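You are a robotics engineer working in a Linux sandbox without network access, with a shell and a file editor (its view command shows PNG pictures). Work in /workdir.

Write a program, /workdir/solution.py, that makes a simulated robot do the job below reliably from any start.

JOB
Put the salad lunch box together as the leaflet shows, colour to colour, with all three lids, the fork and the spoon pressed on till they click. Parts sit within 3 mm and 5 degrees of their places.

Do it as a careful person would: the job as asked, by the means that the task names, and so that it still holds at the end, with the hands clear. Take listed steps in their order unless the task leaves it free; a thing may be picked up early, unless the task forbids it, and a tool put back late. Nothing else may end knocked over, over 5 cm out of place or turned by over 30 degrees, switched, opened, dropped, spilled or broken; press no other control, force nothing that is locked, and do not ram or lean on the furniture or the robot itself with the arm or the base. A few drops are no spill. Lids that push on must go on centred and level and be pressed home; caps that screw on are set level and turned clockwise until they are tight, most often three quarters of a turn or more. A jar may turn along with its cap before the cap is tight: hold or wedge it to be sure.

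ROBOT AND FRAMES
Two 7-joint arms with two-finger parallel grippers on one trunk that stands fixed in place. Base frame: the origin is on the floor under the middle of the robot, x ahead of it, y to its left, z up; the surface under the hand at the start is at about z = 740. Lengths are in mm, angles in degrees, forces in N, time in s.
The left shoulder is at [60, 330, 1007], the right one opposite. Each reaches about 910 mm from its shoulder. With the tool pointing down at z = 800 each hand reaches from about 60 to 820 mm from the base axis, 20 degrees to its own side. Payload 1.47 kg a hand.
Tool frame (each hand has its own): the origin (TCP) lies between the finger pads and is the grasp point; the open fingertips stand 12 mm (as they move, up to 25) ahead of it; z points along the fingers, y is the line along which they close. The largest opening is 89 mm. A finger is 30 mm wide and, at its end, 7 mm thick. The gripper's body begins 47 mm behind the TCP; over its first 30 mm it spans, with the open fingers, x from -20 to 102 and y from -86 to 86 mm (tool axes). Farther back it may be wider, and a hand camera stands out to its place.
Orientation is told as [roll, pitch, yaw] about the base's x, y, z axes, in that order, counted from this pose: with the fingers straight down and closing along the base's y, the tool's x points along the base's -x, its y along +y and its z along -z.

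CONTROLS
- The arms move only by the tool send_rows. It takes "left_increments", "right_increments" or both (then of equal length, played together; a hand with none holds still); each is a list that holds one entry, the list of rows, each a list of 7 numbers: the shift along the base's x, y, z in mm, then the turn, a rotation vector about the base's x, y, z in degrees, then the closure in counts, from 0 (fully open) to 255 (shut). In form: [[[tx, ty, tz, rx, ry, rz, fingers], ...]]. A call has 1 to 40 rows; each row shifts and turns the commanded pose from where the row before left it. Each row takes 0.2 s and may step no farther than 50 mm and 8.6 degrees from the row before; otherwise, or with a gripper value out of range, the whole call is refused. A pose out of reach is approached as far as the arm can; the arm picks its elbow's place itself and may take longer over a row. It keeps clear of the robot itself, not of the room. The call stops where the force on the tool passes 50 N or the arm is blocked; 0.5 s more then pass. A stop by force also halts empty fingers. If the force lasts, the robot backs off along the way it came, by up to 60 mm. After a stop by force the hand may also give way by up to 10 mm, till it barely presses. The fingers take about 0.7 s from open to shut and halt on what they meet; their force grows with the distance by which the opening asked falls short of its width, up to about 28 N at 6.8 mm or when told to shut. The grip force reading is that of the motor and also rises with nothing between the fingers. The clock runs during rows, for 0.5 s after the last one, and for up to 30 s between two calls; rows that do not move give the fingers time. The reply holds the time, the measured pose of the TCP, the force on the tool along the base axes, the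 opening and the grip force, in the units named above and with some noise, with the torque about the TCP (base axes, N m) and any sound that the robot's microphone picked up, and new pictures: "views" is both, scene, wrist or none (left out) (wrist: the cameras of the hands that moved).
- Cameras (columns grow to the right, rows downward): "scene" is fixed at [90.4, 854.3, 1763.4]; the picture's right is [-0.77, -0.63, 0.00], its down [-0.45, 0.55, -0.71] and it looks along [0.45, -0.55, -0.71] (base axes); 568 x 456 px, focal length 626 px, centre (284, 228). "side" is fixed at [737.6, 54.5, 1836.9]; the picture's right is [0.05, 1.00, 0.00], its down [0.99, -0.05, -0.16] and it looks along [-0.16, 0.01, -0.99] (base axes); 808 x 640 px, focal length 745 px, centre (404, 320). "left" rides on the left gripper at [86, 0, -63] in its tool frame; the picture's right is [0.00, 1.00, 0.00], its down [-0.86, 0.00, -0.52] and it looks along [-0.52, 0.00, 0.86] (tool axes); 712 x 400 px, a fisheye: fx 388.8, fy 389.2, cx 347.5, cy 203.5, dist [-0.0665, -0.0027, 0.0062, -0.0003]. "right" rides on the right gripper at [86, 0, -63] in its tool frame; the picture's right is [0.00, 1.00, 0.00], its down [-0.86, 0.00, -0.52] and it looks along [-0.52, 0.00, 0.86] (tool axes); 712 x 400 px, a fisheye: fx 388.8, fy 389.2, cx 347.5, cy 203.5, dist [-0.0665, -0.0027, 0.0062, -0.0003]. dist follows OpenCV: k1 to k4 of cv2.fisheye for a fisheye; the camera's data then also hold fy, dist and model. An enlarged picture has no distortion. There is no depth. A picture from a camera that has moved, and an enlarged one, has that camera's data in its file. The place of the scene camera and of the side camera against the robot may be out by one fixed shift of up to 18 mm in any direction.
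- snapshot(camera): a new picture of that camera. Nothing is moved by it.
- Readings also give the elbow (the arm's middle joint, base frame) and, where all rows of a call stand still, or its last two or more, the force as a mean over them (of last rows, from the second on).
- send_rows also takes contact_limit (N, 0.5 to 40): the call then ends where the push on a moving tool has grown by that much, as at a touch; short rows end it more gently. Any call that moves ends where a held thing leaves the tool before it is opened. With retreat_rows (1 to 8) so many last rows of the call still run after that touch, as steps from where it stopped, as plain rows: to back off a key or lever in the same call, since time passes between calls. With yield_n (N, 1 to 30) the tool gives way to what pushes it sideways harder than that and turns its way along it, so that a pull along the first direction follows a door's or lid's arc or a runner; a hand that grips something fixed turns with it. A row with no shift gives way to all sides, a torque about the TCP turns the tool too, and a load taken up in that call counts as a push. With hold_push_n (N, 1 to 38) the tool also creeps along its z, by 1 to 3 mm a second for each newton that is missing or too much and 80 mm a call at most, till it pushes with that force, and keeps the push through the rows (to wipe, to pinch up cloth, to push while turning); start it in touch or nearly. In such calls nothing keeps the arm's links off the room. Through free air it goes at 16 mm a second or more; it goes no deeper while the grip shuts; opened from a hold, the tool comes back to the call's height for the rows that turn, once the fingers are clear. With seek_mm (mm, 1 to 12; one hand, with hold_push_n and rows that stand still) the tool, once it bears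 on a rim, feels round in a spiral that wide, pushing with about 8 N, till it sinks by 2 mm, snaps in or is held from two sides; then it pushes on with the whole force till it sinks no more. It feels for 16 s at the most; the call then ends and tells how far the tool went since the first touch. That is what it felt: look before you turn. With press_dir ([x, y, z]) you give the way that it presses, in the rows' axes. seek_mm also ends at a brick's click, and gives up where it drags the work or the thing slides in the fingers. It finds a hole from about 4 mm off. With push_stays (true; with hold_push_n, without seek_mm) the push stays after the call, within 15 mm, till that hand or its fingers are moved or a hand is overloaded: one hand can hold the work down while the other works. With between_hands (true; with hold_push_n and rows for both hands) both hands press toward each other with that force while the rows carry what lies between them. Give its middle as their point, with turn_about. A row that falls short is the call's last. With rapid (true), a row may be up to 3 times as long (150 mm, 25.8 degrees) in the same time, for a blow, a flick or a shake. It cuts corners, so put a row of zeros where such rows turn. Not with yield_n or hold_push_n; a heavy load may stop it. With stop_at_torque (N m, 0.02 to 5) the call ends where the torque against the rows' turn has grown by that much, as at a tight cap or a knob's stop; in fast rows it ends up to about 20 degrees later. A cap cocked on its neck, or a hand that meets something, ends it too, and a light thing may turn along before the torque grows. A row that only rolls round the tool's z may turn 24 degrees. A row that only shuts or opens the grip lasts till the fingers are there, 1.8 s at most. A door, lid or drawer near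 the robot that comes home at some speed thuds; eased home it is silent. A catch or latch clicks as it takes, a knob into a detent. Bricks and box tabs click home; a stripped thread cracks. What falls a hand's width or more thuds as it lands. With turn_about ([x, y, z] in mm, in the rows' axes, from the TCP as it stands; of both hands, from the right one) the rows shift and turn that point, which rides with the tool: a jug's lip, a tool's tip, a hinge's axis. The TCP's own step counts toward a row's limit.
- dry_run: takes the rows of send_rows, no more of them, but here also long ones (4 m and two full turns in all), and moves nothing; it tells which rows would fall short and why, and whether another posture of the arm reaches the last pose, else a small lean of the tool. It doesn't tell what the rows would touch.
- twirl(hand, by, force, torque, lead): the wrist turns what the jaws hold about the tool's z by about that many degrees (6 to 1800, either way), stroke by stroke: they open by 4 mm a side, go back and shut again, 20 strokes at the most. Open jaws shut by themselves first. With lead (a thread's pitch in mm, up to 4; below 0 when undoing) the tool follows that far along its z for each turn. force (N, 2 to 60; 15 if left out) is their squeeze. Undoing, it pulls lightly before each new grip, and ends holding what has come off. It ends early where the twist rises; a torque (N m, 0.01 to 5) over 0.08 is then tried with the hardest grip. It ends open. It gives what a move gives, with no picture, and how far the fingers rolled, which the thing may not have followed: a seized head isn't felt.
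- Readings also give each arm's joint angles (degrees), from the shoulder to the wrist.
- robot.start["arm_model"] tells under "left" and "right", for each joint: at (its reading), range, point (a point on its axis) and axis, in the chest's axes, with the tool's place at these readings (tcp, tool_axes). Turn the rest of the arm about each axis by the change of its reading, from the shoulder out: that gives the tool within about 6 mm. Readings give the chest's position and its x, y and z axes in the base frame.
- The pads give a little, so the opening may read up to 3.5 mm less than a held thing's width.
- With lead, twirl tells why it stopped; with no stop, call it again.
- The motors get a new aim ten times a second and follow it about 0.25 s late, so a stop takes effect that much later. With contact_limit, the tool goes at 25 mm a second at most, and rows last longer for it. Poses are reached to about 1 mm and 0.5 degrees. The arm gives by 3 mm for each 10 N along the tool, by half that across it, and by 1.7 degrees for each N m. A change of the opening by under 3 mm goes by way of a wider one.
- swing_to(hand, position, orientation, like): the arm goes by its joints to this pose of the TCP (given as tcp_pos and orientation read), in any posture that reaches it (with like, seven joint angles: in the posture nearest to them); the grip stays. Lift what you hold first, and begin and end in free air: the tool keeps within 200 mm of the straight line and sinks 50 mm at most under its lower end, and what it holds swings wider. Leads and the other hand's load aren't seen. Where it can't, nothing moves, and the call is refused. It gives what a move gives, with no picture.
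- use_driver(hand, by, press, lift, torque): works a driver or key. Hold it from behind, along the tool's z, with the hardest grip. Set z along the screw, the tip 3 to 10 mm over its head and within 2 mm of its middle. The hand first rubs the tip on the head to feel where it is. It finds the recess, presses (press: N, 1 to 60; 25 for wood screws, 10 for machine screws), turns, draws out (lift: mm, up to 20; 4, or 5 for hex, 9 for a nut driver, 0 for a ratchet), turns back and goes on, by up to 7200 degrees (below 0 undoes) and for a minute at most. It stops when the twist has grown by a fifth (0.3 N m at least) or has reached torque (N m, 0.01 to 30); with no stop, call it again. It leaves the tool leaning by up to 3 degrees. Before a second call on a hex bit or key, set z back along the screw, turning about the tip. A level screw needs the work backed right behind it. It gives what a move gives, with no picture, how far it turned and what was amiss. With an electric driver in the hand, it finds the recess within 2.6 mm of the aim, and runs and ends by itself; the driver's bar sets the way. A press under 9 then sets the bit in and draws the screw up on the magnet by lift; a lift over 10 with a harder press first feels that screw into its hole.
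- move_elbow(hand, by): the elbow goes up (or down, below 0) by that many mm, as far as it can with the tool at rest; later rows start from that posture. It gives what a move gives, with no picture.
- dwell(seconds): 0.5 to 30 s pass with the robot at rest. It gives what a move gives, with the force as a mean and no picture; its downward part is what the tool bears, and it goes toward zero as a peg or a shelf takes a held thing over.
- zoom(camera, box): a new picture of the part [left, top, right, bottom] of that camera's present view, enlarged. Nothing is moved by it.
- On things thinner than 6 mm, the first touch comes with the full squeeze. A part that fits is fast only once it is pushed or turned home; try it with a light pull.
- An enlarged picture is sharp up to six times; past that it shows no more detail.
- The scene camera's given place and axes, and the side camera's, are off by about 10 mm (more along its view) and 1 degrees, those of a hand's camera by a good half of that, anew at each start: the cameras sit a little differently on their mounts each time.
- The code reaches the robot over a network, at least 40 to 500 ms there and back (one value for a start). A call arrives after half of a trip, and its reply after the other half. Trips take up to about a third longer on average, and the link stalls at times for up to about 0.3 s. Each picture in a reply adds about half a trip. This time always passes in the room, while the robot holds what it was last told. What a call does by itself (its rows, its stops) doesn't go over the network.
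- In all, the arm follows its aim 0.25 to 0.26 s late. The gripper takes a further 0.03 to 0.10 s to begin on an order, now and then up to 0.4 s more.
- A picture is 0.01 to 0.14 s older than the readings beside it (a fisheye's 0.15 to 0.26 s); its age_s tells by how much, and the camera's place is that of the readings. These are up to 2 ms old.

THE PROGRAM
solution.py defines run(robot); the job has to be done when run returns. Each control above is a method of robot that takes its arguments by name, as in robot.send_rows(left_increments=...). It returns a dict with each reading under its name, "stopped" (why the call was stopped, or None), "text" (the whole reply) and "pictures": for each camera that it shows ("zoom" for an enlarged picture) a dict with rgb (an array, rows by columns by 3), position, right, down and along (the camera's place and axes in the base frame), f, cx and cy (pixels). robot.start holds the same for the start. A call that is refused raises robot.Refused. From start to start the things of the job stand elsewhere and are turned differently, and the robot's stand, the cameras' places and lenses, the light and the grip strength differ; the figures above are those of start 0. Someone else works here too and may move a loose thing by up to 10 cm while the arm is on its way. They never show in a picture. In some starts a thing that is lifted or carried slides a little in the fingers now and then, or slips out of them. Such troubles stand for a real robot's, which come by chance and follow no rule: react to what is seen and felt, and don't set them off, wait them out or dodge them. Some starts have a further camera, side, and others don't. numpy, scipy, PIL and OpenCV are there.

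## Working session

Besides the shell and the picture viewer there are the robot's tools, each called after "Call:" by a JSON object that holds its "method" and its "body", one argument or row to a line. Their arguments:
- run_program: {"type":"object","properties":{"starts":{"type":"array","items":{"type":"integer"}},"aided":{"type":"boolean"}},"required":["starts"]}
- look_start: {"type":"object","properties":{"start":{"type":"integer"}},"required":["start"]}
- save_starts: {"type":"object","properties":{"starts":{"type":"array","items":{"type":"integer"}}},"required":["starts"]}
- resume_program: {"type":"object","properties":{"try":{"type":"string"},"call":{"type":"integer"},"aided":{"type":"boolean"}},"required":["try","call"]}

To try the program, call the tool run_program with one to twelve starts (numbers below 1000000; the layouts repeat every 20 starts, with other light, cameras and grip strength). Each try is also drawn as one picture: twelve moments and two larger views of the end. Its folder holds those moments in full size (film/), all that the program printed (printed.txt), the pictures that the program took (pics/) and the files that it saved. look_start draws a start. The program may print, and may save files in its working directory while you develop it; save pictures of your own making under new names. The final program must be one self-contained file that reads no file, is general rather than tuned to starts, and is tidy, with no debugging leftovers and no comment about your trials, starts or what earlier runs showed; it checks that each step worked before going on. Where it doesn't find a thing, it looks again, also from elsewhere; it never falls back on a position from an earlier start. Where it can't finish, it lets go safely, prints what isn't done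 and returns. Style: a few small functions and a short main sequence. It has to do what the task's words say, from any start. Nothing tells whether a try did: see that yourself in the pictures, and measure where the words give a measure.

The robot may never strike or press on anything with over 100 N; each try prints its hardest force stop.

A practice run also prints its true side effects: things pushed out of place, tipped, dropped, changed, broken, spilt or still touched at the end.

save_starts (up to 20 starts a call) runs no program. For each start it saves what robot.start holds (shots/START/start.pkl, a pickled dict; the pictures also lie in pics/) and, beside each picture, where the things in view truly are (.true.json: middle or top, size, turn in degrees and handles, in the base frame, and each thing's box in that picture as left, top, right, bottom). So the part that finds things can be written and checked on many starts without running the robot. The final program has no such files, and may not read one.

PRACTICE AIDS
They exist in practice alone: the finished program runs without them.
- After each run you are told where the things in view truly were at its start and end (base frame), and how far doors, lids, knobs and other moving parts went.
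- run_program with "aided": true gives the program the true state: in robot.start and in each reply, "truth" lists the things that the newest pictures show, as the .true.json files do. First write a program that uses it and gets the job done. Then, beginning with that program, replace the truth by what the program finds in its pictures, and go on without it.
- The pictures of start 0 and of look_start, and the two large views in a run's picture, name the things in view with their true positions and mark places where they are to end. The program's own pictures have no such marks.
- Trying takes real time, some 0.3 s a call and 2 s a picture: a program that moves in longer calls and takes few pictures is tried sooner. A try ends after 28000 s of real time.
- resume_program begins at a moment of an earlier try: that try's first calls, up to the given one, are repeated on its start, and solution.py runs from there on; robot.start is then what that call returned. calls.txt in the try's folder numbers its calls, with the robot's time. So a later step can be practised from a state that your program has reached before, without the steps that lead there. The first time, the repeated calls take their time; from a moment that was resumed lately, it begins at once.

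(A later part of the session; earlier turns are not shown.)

Call:
{"method": "run_program", "body": {
  "starts": [250,251,252,253,254,255,256,257,258,259]
}}

```text
start 250: the program ran to its end; ended at 1046 s after 606 calls; force stops 0; side effects: none; picture: runs/042_start250/film.png
truly, at the start (base frame, mm): freezer pack middle [702.0, 282.0, 761.0], turned 0.0 degrees; freezer pack middle [725.0, 459.0, 761.0], turned 105.0 degrees; drain grid middle [434.0, 318.0, 763.0], turned 172.0 degrees; long divider middle [679.0, -50.0, 778.0], turned -90.0 degrees; short divider middle [667.0, 477.0, 778.0], turned 0.0 degrees; dressing pot middle [590.0, 531.0, 774.0], turned -152.0 degrees; crouton pot middle [415.0, 198.0, 762.0], turned -176.0 degrees; dressing lid middle [549.0, 308.0, 759.0], turned -4.0 degrees; crouton lid middle [408.0, 0.0, 747.0], turned 120.0 degrees; lunch box lid middle [632.0, -286.0, 767.0], turned -140.0 degrees; lunch fork middle [479.0, 149.0, 764.0], turned -90.0 degrees; lunch spoon middle [479.0, -31.0, 764.0], turned -90.0 degrees; lunch board middle [617.0, 112.0, 759.0], turned -90.0 degrees; lunch tub middle [677.0, 112.0, 785.0], turned -90.0 degrees
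truly, at the end (base frame, mm): freezer pack middle [643.0, 153.0, 765.0], turned -90.0 degrees; freezer pack middle [711.0, 154.0, 765.0], turned 90.0 degrees; drain grid middle [677.0, 154.0, 787.0], turned 90.0 degrees; long divider middle [676.0, 83.0, 782.0], turned -90.0 degrees; short divider middle [677.0, 45.0, 782.0], turned -180.0 degrees; dressing pot middle [637.0, 44.0, 778.0], turned 144.0 degrees; crouton pot middle [717.0, 44.0, 778.0], turned -82.0 degrees; dressing lid middle [637.0, 44.0, 797.0], turned -53.0 degrees; crouton lid middle [717.0, 44.0, 797.0], turned 104.0 degrees; lunch box lid middle [677.0, 112.0, 827.0], turned -90.0 degrees; lunch fork middle [631.0, 104.0, 833.0], turned -90.0 degrees; lunch spoon middle [723.0, 104.0, 833.0], turned -90.0 degrees; red striped towel middle [605.0, 732.0, 759.0], its own corners [[580.0, 819.0, 753.0], [514.0, 699.0, 741.0], [592.0, 623.0, 742.0], [779.0, 771.0, 742.0]], 31% lying open; green napkin middle [350.0, 783.0, 760.0], its own corners [[371.0, 768.0, 740.0], [333.0, 662.0, 741.0], [396.0, 743.0, 751.0], [332.0, 927.0, 741.0]], 18% lying open

start 251: the program ran to its end; ended at 1451 s after 832 calls; force stops 0; side effects: none; picture: runs/042_start251/film.png
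truly, at the start (base frame, mm): freezer pack middle [490.0, 229.0, 759.0], turned -9.0 degrees; freezer pack middle [764.0, 302.0, 761.0], turned -92.0 degrees; drain grid middle [554.0, 343.0, 765.0], turned -94.0 degrees; long divider middle [729.0, -150.0, 778.0], turned -90.0 degrees; short divider middle [717.0, 377.0, 778.0], turned 0.0 degrees; dressing pot middle [634.0, 188.0, 774.0], turned -65.0 degrees; crouton pot middle [596.0, -221.0, 774.0], turned 123.0 degrees; dressing lid middle [460.0, -198.0, 747.0], turned -29.0 degrees; crouton lid middle [439.0, -42.0, 747.0], turned 93.0 degrees; lunch box lid middle [727.0, -393.0, 767.0], turned -80.0 degrees; lunch fork middle [529.0, 49.0, 764.0], turned -90.0 degrees; lunch spoon middle [529.0, -131.0, 764.0], turned -90.0 degrees
truly, at the end (base frame, mm): freezer pack middle [763.0, 54.0, 765.0], turned 90.0 degrees; freezer pack middle [693.0, 52.0, 765.0], turned -89.0 degrees; drain grid middle [727.0, 54.0, 787.0], turned 90.0 degrees; long divider middle [728.0, -18.0, 782.0], turned -90.0 degrees; short divider middle [728.0, -56.0, 782.0], turned 0.0 degrees; dressing pot middle [688.0, -56.0, 778.0], turned -78.0 degrees; crouton pot middle [768.0, -56.0, 778.0], turned 152.0 degrees; dressing lid middle [688.0, -56.0, 797.0], turned 0.0 degrees; crouton lid middle [768.0, -56.0, 797.0], turned 152.0 degrees; lunch box lid middle [728.0, 11.0, 827.0], turned -90.0 degrees; lunch fork middle [682.0, 3.0, 833.0], turned -90.0 degrees; lunch spoon middle [774.0, 4.0, 833.0], turned -90.0 degrees; red striped towel middle [655.0, 631.0, 759.0], its own corners [[630.0, 719.0, 753.0], [564.0, 599.0, 741.0], [642.0, 523.0, 742.0], [828.0, 671.0, 742.0]], 31% lying open; green napkin middle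 [400.0, 683.0, 760.0], its own corners [[421.0, 668.0, 740.0], [383.0, 562.0, 741.0], [446.0, 643.0, 751.0], [382.0, 827.0, 741.0]], 18% lying open
the short divider is not in the hand

start 252: the program ran to its end; ended at 1174 s after 624 calls; force stops 0; side effects: none; picture: runs/042_start252/film.png
truly, at the start (base frame, mm): freezer pack middle [702.0, 282.0, 761.0], turned 0.0 degrees; freezer pack middle [555.0, 287.0, 761.0], turned 9.0 degrees; drain grid middle [540.0, 429.0, 765.0], turned -131.0 degrees; long divider middle [679.0, -50.0, 778.0], turned -90.0 degrees; short divider middle [667.0, 477.0, 778.0], turned 0.0 degrees; dressing pot middle [426.0, 192.0, 762.0], turned -163.0 degrees; crouton pot middle [416.0, 68.0, 762.0], turned -27.0 degrees; dressing lid middle [554.0, 96.0, 759.0], turned -170.0 degrees; crouton lid middle [399.0, -43.0, 747.0], turned -49.0 degrees; lunch box lid middle [637.0, -235.0, 767.0], turned 111.0 degrees; lunch fork middle [479.0, 149.0, 764.0], turned -90.0 degrees; lunch spoon middle [479.0, -31.0, 764.0], turned -90.0 degrees; lunch board middle [617.0, 112.0, 759.0], turned -90.0 degrees; lunch tub middle [677.0, 112.0, 785.0], turned -90.0 degrees
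truly, at the end (base frame, mm): freezer pack middle [643.0, 154.0, 765.0], turned -90.0 degrees; freezer pack middle [710.0, 153.0, 765.0], turned -90.0 degrees; drain grid middle [677.0, 154.0, 787.0], turned 90.0 degrees; long divider middle [676.0, 82.0, 782.0], turned -90.0 degrees; short divider middle [676.0, 44.0, 782.0], turned 180.0 degrees; dressing pot middle [636.0, 43.0, 778.0], turned 177.0 degrees; crouton pot middle [716.0, 43.0, 778.0], turned -89.0 degrees; dressing lid middle [636.0, 43.0, 797.0], turned 170.0 degrees; crouton lid middle [716.0, 43.0, 797.0], turned -45.0 degrees; lunch box lid middle [677.0, 111.0, 827.0], turned -90.0 degrees; lunch fork middle [631.0, 104.0, 833.0], turned -90.0 degrees; lunch spoon middle [723.0, 103.0, 833.0], turned -91.0 degrees; red striped towel middle [605.0, 732.0, 759.0], its own corners [[580.0, 819.0, 753.0], [514.0, 699.0, 741.0], [592.0, 623.0, 742.0], [779.0, 771.0, 742.0]], 31% lying open; green napkin middle [350.0, 783.0, 760.0], its own corners [[371.0, 768.0, 740.0], [333.0, 662.0, 741.0], [396.0, 743.0, 751.0], [332.0, 927.0, 741.0]], 18% lying open

start 253: the program ran to its end; ended at 1067 s after 662 calls; force stops 0; side effects: none; picture: runs/042_start253/film.png
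truly, at the start (base frame, mm): freezer pack middle [752.0, 132.0, 761.0], turned 0.0 degrees; freezer pack middle [733.0, 223.0, 761.0], turned -14.0 degrees; drain grid middle [570.0, 286.0, 765.0], turned 38.0 degrees; long divider middle [729.0, -200.0, 778.0], turned -90.0 degrees; short divider middle [717.0, 327.0, 778.0], turned 0.0 degrees; dressing pot middle [606.0, 133.0, 774.0], turned 25.0 degrees; crouton pot middle [450.0, 45.0, 762.0], turned -61.0 degrees; dressing lid middle [452.0, -54.0, 747.0], turned -139.0 degrees; crouton lid middle [592.0, -389.0, 759.0], turned 152.0 degrees; lunch box lid middle [725.0, -369.0, 767.0], turned 91.0 degrees; lunch fork middle [529.0, -1.0, 764.0], turned -90.0 degrees; lunch spoon middle [529.0, -181.0, 764.0], turned -90.0 degrees; lunch board middle [667.0, -38.0, 759.0], turned -90.0 degrees; lunch tub middle [727.0, -38.0, 785.0], turned -90.0 degrees
truly, at the end (base frame, mm): freezer pack middle [762.0, 3.0, 765.0], turned -90.0 degrees; freezer pack middle [694.0, 4.0, 765.0], turned -90.0 degrees; drain grid middle [727.0, 5.0, 787.0], turned -90.0 degrees; long divider middle [729.0, -67.0, 782.0], turned -90.0 degrees; short divider middle [729.0, -105.0, 782.0], turned -1.0 degrees; dressing pot middle [689.0, -107.0, 778.0], turned 22.0 degrees; crouton pot middle [768.0, -105.0, 778.0], turned -55.0 degrees; dressing lid middle [689.0, -107.0, 797.0], turned -128.0 degrees; crouton lid middle [768.0, -105.0, 797.0], turned -155.0 degrees; lunch box lid middle [728.0, -38.0, 827.0], turned -90.0 degrees; lunch fork middle [682.0, -46.0, 833.0], turned -90.0 degrees; lunch spoon middle [774.0, -45.0, 833.0], turned -90.0 degrees; red striped towel middle [655.0, 581.0, 759.0], its own corners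 [[630.0, 669.0, 753.0], [564.0, 549.0, 741.0], [642.0, 473.0, 742.0], [828.0, 621.0, 742.0]], 31% lying open; green napkin middle [400.0, 633.0, 760.0], its own corners [[421.0, 618.0, 740.0], [383.0, 512.0, 741.0], [446.0, 593.0, 751.0], [382.0, 777.0, 741.0]], 18% lying open

start 254: the program ran to its end; ended at 1042 s after 619 calls; force stops 0; side effects: none; picture: runs/042_start254/film.png
truly, at the start (base frame, mm): freezer pack middle [692.0, 325.0, 761.0], turned 177.0 degrees; freezer pack middle [638.0, 417.0, 761.0], turned -19.0 degrees; drain grid middle [494.0, 512.0, 765.0], turned -170.0 degrees; long divider middle [679.0, 0.0, 778.0], turned -90.0 degrees; short divider middle [667.0, 527.0, 778.0], turned 0.0 degrees; dressing pot middle [548.0, -33.0, 774.0], turned -169.0 degrees; crouton pot middle [400.0, 238.0, 762.0], turned 32.0 degrees; dressing lid middle [545.0, 73.0, 759.0], turned 173.0 degrees; crouton lid middle [544.0, 304.0, 759.0], turned -117.0 degrees; lunch box lid middle [623.0, -224.0, 767.0], turned 109.0 degrees; lunch fork middle [479.0, 199.0, 764.0], turned -90.0 degrees; lunch spoon middle [479.0, 19.0, 764.0], turned -90.0 degrees; lunch board middle [617.0, 162.0, 759.0], turned -90.0 degrees; lunch tub middle [677.0, 162.0, 785.0], turned -90.0 degrees
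truly, at the end (base frame, mm): freezer pack middle [644.0, 203.0, 765.0], turned 91.0 degrees; freezer pack middle [710.0, 204.0, 765.0], turned -90.0 degrees; drain grid middle [678.0, 205.0, 787.0], turned 90.0 degrees; long divider middle [678.0, 133.0, 782.0], turned -90.0 degrees; short divider middle [678.0, 94.0, 782.0], turned 179.0 degrees; dressing pot middle [638.0, 94.0, 778.0], turned -147.0 degrees; crouton pot middle [717.0, 94.0, 778.0], turned -86.0 degrees; dressing lid middle [638.0, 94.0, 797.0], turned 157.0 degrees; crouton lid middle [717.0, 94.0, 797.0], turned -160.0 degrees; lunch box lid middle [678.0, 162.0, 827.0], turned -90.0 degrees; lunch fork middle [632.0, 154.0, 833.0], turned -90.0 degrees; lunch spoon middle [724.0, 154.0, 833.0], turned -90.0 degrees; red striped towel middle [605.0, 782.0, 759.0], its own corners [[580.0, 869.0, 753.0], [514.0, 749.0, 741.0], [592.0, 673.0, 742.0], [779.0, 821.0, 742.0]], 31% lying open; green napkin middle [350.0, 833.0, 760.0], its own corners [[371.0, 818.0, 740.0], [333.0, 712.0, 741.0], [396.0, 793.0, 751.0], [332.0, 977.0, 741.0]], 18% lying open

start 255: the program ran to its end; ended at 1166 s after 636 calls; force stops 0; side effects: none; picture: runs/042_start255/film.png
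truly, at the start (base frame, mm): freezer pack middle [702.0, 132.0, 761.0], turned 0.0 degrees; freezer pack middle [702.0, 214.0, 761.0], turned 0.0 degrees; drain grid middle [455.0, 269.0, 765.0], turned -151.0 degrees; long divider middle [679.0, -200.0, 778.0], turned -90.0 degrees; short divider middle [667.0, 327.0, 778.0], turned 0.0 degrees; dressing pot middle [516.0, 123.0, 774.0], turned 93.0 degrees; crouton pot middle [544.0, 50.0, 774.0], turned -82.0 degrees; dressing lid middle [398.0, -135.0, 747.0], turned -46.0 degrees; crouton lid middle [395.0, 53.0, 747.0], turned -40.0 degrees; lunch box lid middle [645.0, -436.0, 767.0], turned -54.0 degrees; lunch fork middle [479.0, -1.0, 764.0], turned -90.0 degrees; lunch spoon middle [479.0, -181.0, 764.0], turned -90.0 degrees; lunch board middle [617.0, -38.0, 759.0], turned -90.0 degrees; lunch tub middle [677.0, -38.0, 785.0], turned -90.0 degrees
truly, at the end (base frame, mm): freezer pack middle [711.0, 5.0, 765.0], turned -90.0 degrees; freezer pack middle [644.0, 4.0, 765.0], turned -90.0 degrees; drain grid middle [678.0, 5.0, 787.0], turned -90.0 degrees; long divider middle [678.0, -67.0, 782.0], turned -90.0 degrees; short divider middle [677.0, -105.0, 782.0], turned 0.0 degrees; dressing pot middle [638.0, -106.0, 778.0], turned 76.0 degrees; crouton pot middle [717.0, -106.0, 778.0], turned -97.0 degrees; dressing lid middle [638.0, -106.0, 797.0], turned -33.0 degrees; crouton lid middle [717.0, -106.0, 797.0], turned -56.0 degrees; lunch box lid middle [678.0, -38.0, 827.0], turned -90.0 degrees; lunch fork middle [632.0, -45.0, 833.0], turned -90.0 degrees; lunch spoon middle [724.0, -45.0, 833.0], turned -90.0 degrees; red striped towel middle [605.0, 582.0, 759.0], its own corners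 [[580.0, 669.0, 753.0], [514.0, 549.0, 741.0], [592.0, 473.0, 742.0], [778.0, 621.0, 742.0]], 31% lying open; green napkin middle [350.0, 633.0, 760.0], its own corners [[371.0, 618.0, 740.0], [333.0, 512.0, 741.0], [396.0, 593.0, 751.0], [332.0, 777.0, 741.0]], 18% lying open
the spoon is not in the hand

start 256: the program ran to its end; ended at 1265 s after 607 calls; force stops 0; side effects: none; picture: runs/042_start256/film.png
truly, at the start (base frame, mm): freezer pack middle [702.0, 232.0, 761.0], turned 0.0 degrees; freezer pack middle [705.0, 332.0, 761.0], turned 0.0 degrees; drain grid middle [541.0, 387.0, 765.0], turned 70.0 degrees; long divider middle [679.0, -100.0, 778.0], turned -90.0 degrees; short divider middle [667.0, 427.0, 778.0], turned 0.0 degrees; dressing pot middle [540.0, 195.0, 774.0], turned 149.0 degrees; crouton pot middle [396.0, -60.0, 762.0], turned 127.0 degrees; dressing lid middle [435.0, 227.0, 754.0], turned -78.0 degrees; crouton lid middle [412.0, -144.0, 747.0], turned -120.0 degrees; lunch box lid middle [626.0, -329.0, 767.0], turned 67.0 degrees; lunch fork middle [479.0, 99.0, 764.0], turned -90.0 degrees; lunch spoon middle [479.0, -81.0, 764.0], turned -90.0 degrees; lunch board middle [617.0, 62.0, 759.0], turned -90.0 degrees
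truly, at the end (base frame, mm): freezer pack middle [711.0, 104.0, 765.0], turned -90.0 degrees; freezer pack middle [644.0, 104.0, 765.0], turned -90.0 degrees; drain grid middle [678.0, 105.0, 787.0], turned -90.0 degrees; long divider middle [677.0, 33.0, 782.0], turned -90.0 degrees; short divider middle [677.0, -5.0, 782.0], turned 180.0 degrees; dressing pot middle [637.0, -5.0, 778.0], turned 122.0 degrees; crouton pot middle [716.0, -6.0, 778.0], turned 130.0 degrees; dressing lid middle [637.0, -5.0, 797.0], turned -105.0 degrees; crouton lid middle [716.0, -6.0, 797.0], turned 136.0 degrees; lunch box lid middle [677.0, 62.0, 827.0], turned -90.0 degrees; lunch fork middle [631.0, 54.0, 833.0], turned -90.0 degrees; lunch spoon middle [723.0, 54.0, 833.0], turned -90.0 degrees; red striped towel middle [605.0, 682.0, 759.0], its own corners [[580.0, 769.0, 753.0], [514.0, 649.0, 741.0], [592.0, 573.0, 742.0], [778.0, 721.0, 742.0]], 31% lying open; green napkin middle [350.0, 733.0, 760.0], its own corners [[371.0, 718.0, 740.0], [333.0, 612.0, 741.0], [396.0, 693.0, 751.0], [332.0, 877.0, 741.0]], 18% lying open

start 257: the program ran to its end; ended at 1051 s after 625 calls; force stops 0; side effects: none; picture: runs/042_start257/film.png
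truly, at the start (base frame, mm): freezer pack middle [702.0, 282.0, 761.0], turned 0.0 degrees; freezer pack middle [608.0, 535.0, 761.0], turned -68.0 degrees; drain grid middle [464.0, 402.0, 765.0], turned 168.0 degrees; long divider middle [679.0, -49.0, 778.0], turned -90.0 degrees; short divider middle [667.0, 477.0, 778.0], turned 0.0 degrees; dressing pot middle [597.0, 367.0, 774.0], turned -170.0 degrees; crouton pot middle [532.0, 191.0, 774.0], turned -14.0 degrees; dressing lid middle [396.0, 154.0, 747.0], turned 59.0 degrees; crouton lid middle [543.0, -40.0, 759.0], turned 1.0 degrees; lunch box lid middle [645.0, -279.0, 767.0], turned 2.0 degrees; lunch fork middle [479.0, 149.0, 764.0], turned -90.0 degrees; lunch spoon middle [479.0, -30.0, 764.0], turned -90.0 degrees; lunch board middle [617.0, 112.0, 759.0], turned -90.0 degrees; lunch tub middle [677.0, 112.0, 785.0], turned -90.0 degrees
truly, at the end (base frame, mm): freezer pack middle [711.0, 154.0, 765.0], turned -90.0 degrees; freezer pack middle [644.0, 155.0, 765.0], turned -90.0 degrees; drain grid middle [678.0, 156.0, 787.0], turned 90.0 degrees; long divider middle [678.0, 84.0, 782.0], turned -90.0 degrees; short divider middle [678.0, 45.0, 782.0], turned 180.0 degrees; dressing pot middle [637.0, 45.0, 778.0], turned 139.0 degrees; crouton pot middle [717.0, 45.0, 778.0], turned -47.0 degrees; dressing lid middle [637.0, 45.0, 797.0], turned 45.0 degrees; crouton lid middle [717.0, 45.0, 797.0], turned -8.0 degrees; lunch box lid middle [678.0, 112.0, 827.0], turned -90.0 degrees; lunch fork middle [632.0, 105.0, 833.0], turned -90.0 degrees; lunch spoon middle [724.0, 105.0, 833.0], turned -90.0 degrees; red striped towel middle [605.0, 732.0, 759.0], its own corners [[579.0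, 819.0, 753.0], [514.0, 699.0, 741.0], [592.0, 623.0, 742.0], [778.0, 772.0, 742.0]], 31% lying open; green napkin middle [349.0, 783.0, 760.0], its own corners [[371.0, 768.0, 740.0], [333.0, 663.0, 741.0], [396.0, 743.0, 751.0], [332.0, 927.0, 741.0]], 18% lying open

start 258: the program ran to its end; ended at 1150 s after 702 calls; force stops 0; side effects: none; picture: runs/042_start258/film.png
truly, at the start (base frame, mm): freezer pack middle [702.0, 232.0, 761.0], turned 0.0 degrees; freezer pack middle [730.0, 425.0, 761.0], turned -82.0 degrees; drain grid middle [516.0, 439.0, 765.0], turned 132.0 degrees; long divider middle [679.0, -100.0, 778.0], turned -90.0 degrees; short divider middle [667.0, 427.0, 778.0], turned 0.0 degrees; dressing pot middle [384.0, 137.0, 762.0], turned -103.0 degrees; crouton pot middle [551.0, -114.0, 774.0], turned 10.0 degrees; dressing lid middle [539.0, 266.0, 759.0], turned 47.0 degrees; crouton lid middle [398.0, 50.0, 747.0], turned -167.0 degrees; lunch box lid middle [605.0, -303.0, 767.0], turned 144.0 degrees; lunch fork middle [479.0, 99.0, 764.0], turned -90.0 degrees; lunch spoon middle [479.0, -81.0, 764.0], turned -90.0 degrees; lunch board middle [617.0, 62.0, 759.0], turned -90.0 degrees; lunch tub middle [677.0, 62.0, 785.0], turned -90.0 degrees
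truly, at the end (base frame, mm): freezer pack middle [710.0, 103.0, 765.0], turned -90.0 degrees; freezer pack middle [643.0, 105.0, 765.0], turned -91.0 degrees; drain grid middle [677.0, 104.0, 787.0], turned 89.0 degrees; long divider middle [676.0, 33.0, 782.0], turned -90.0 degrees; short divider middle [676.0, -5.0, 782.0], turned 180.0 degrees; dressing pot middle [636.0, -5.0, 778.0], turned -110.0 degrees; crouton pot middle [716.0, -5.0, 778.0], turned 15.0 degrees; dressing lid middle [636.0, -5.0, 797.0], turned 10.0 degrees; crouton lid middle [716.0, -5.0, 797.0], turned -170.0 degrees; lunch box lid middle [676.0, 62.0, 827.0], turned -90.0 degrees; lunch fork middle [630.0, 55.0, 833.0], turned -90.0 degrees; lunch spoon middle [722.0, 54.0, 833.0], turned -91.0 degrees; red striped towel middle [605.0, 682.0, 759.0], its own corners [[580.0, 769.0, 753.0], [514.0, 649.0, 741.0], [592.0, 573.0, 742.0], [778.0, 721.0, 742.0]], 31% lying open; green napkin middle [350.0, 733.0, 760.0], its own corners [[371.0, 718.0, 740.0], [333.0, 612.0, 741.0], [396.0, 693.0, 751.0], [332.0, 877.0, 741.0]], 18% lying open
the drain grid is not in the hand
the crouton pot is no longer where it was

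start 259: the program ran to its end; ended at 1279 s after 682 calls; force stops 0; side effects: none; picture: runs/042_start259/film.png
truly, at the start (base frame, mm): freezer pack middle [634.0, 215.0, 761.0], turned -179.0 degrees; freezer pack middle [671.0, 299.0, 761.0], turned -161.0 degrees; drain grid middle [477.0, 395.0, 765.0], turned 70.0 degrees; long divider middle [679.0, -99.0, 778.0], turned -90.0 degrees; short divider middle [667.0, 427.0, 778.0], turned 0.0 degrees; dressing pot middle [401.0, 206.0, 761.0], turned -84.0 degrees; crouton pot middle [540.0, 77.0, 774.0], turned -32.0 degrees; dressing lid middle [401.0, 133.0, 747.0], turned 162.0 degrees; crouton lid middle [406.0, -81.0, 747.0], turned -67.0 degrees; lunch box lid middle [598.0, -326.0, 767.0], turned 162.0 degrees; lunch fork middle [479.0, 99.0, 764.0], turned -90.0 degrees; lunch spoon middle [479.0, -80.0, 764.0], turned -90.0 degrees; lunch board middle [617.0, 62.0, 759.0], turned -90.0 degrees; lunch tub middle [677.0, 62.0, 785.0], turned -90.0 degrees
truly, at the end (base frame, mm): freezer pack middle [643.0, 104.0, 765.0], turned 90.0 degrees; freezer pack middle [710.0, 105.0, 765.0], turned 90.0 degrees; drain grid middle [679.0, 106.0, 787.0], turned -90.0 degrees; long divider middle [677.0, 33.0, 782.0], turned -90.0 degrees; short divider middle [677.0, -5.0, 782.0], turned -180.0 degrees; dressing pot middle [637.0, -5.0, 778.0], turned -179.0 degrees; crouton pot middle [717.0, -5.0, 778.0], turned -51.0 degrees; dressing lid middle [637.0, -5.0, 797.0], turned 145.0 degrees; crouton lid middle [717.0, -5.0, 797.0], turned -74.0 degrees; lunch box lid middle [677.0, 62.0, 827.0], turned -90.0 degrees; lunch fork middle [631.0, 55.0, 833.0], turned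 -90.0 degrees; lunch spoon middle [723.0, 55.0, 833.0], turned -90.0 degrees; red striped towel middle [605.0, 682.0, 759.0], its own corners [[579.0, 769.0, 753.0], [514.0, 649.0, 741.0], [592.0, 573.0, 742.0], [778.0, 722.0, 742.0]], 31% lying open; green napkin middle [349.0, 733.0, 760.0], its own corners [[371.0, 718.0, 740.0], [333.0, 613.0, 741.0], [396.0, 693.0, 751.0], [332.0, 877.0, 741.0]], 18% lying open
```

View /workdir/runs/042_start251/film.png

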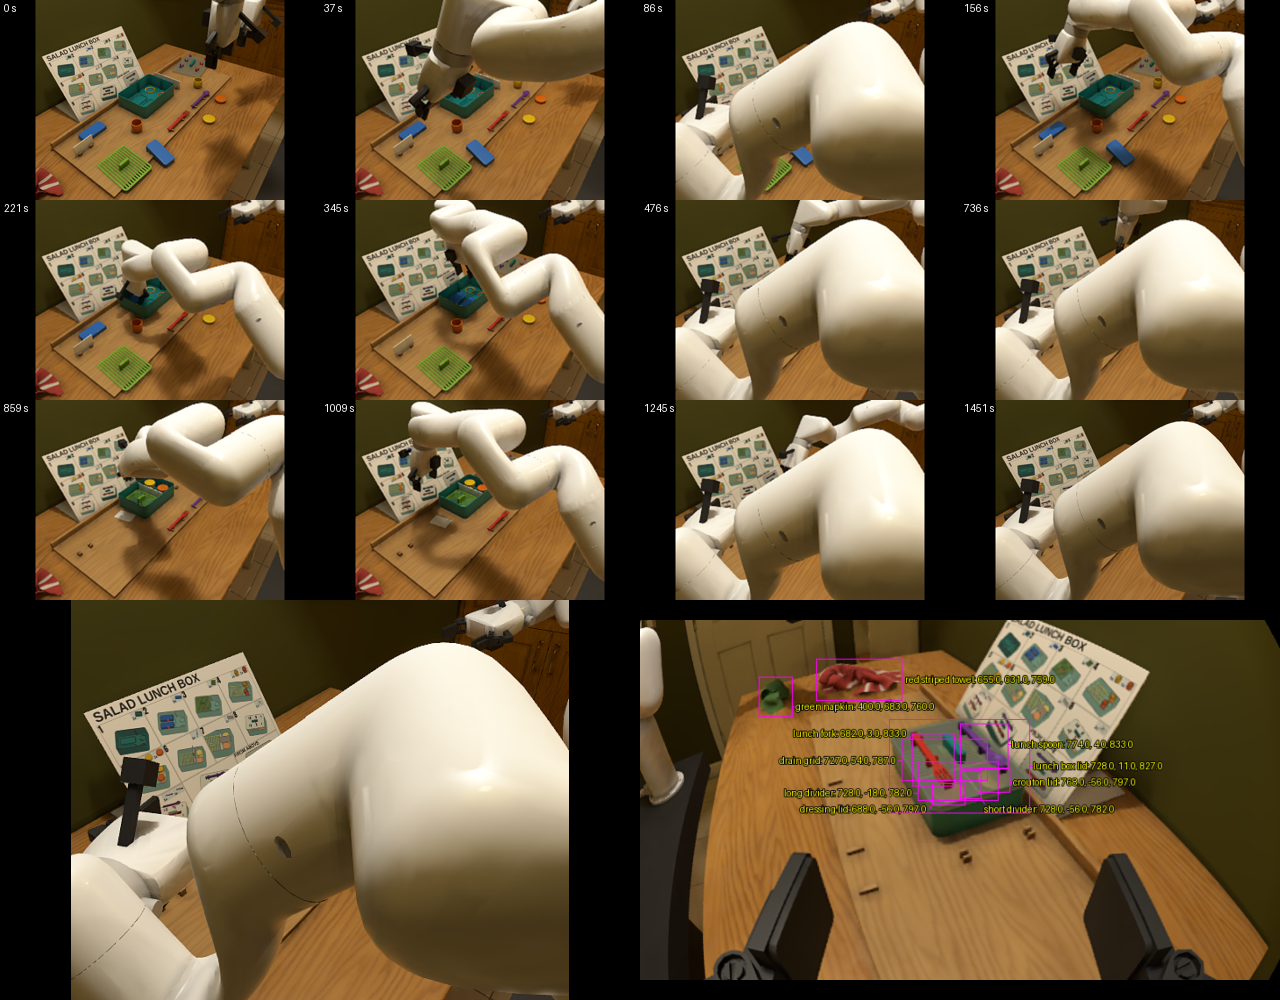

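```bash
cd /workdir; cmp solution.py runs/042_start259/solution.py && cmp solution.py runs/041_start240/solution.py && echo same; grep -nE "open\(|truth|pickle|imwrite|imread|print\(|^import|^from|sleep|trial|debug" solution.py; cat runs/04[12]_*/printed.txt | sort | uniq -c; grep -l "not in the hand" runs/04[12]_*/printed.txt; ls runs/042_start251/pics | tail -4
```

```text
same
6:from contextlib import suppress
7:from dataclasses import dataclass
8:from functools import cache, cached_property
9:from itertools import product
11:import cv2
12:import numpy as np
13:from scipy.spatial.transform import Rotation
1278:                print(trouble)
1290:        print(f"Stopped: {trouble}. Not done:", ", ".join(part.name for part in job.parts if part not in job.done))
      1 the box lid is not in the hand
      1 the crouton lid is no longer where it was
      1 the crouton pot is no longer where it was
      1 the crouton pot is not in the hand
      1 the drain grid is not in the hand
      1 the dressing pot is no longer where it was
      2 the fork is not in the hand
      1 the freezer pack is no longer where it was
      3 the freezer pack is not in the hand
      1 the short divider is not in the hand
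      1 the spoon is not in the hand
runs/041_start243/printed.txt
runs/041_start246/printed.txt
runs/041_start248/printed.txt
runs/042_start251/printed.txt
runs/042_start255/printed.txt
runs/042_start258/printed.txt
886_zoom.json
886_zoom.png
889_zoom.json
889_zoom.png
```

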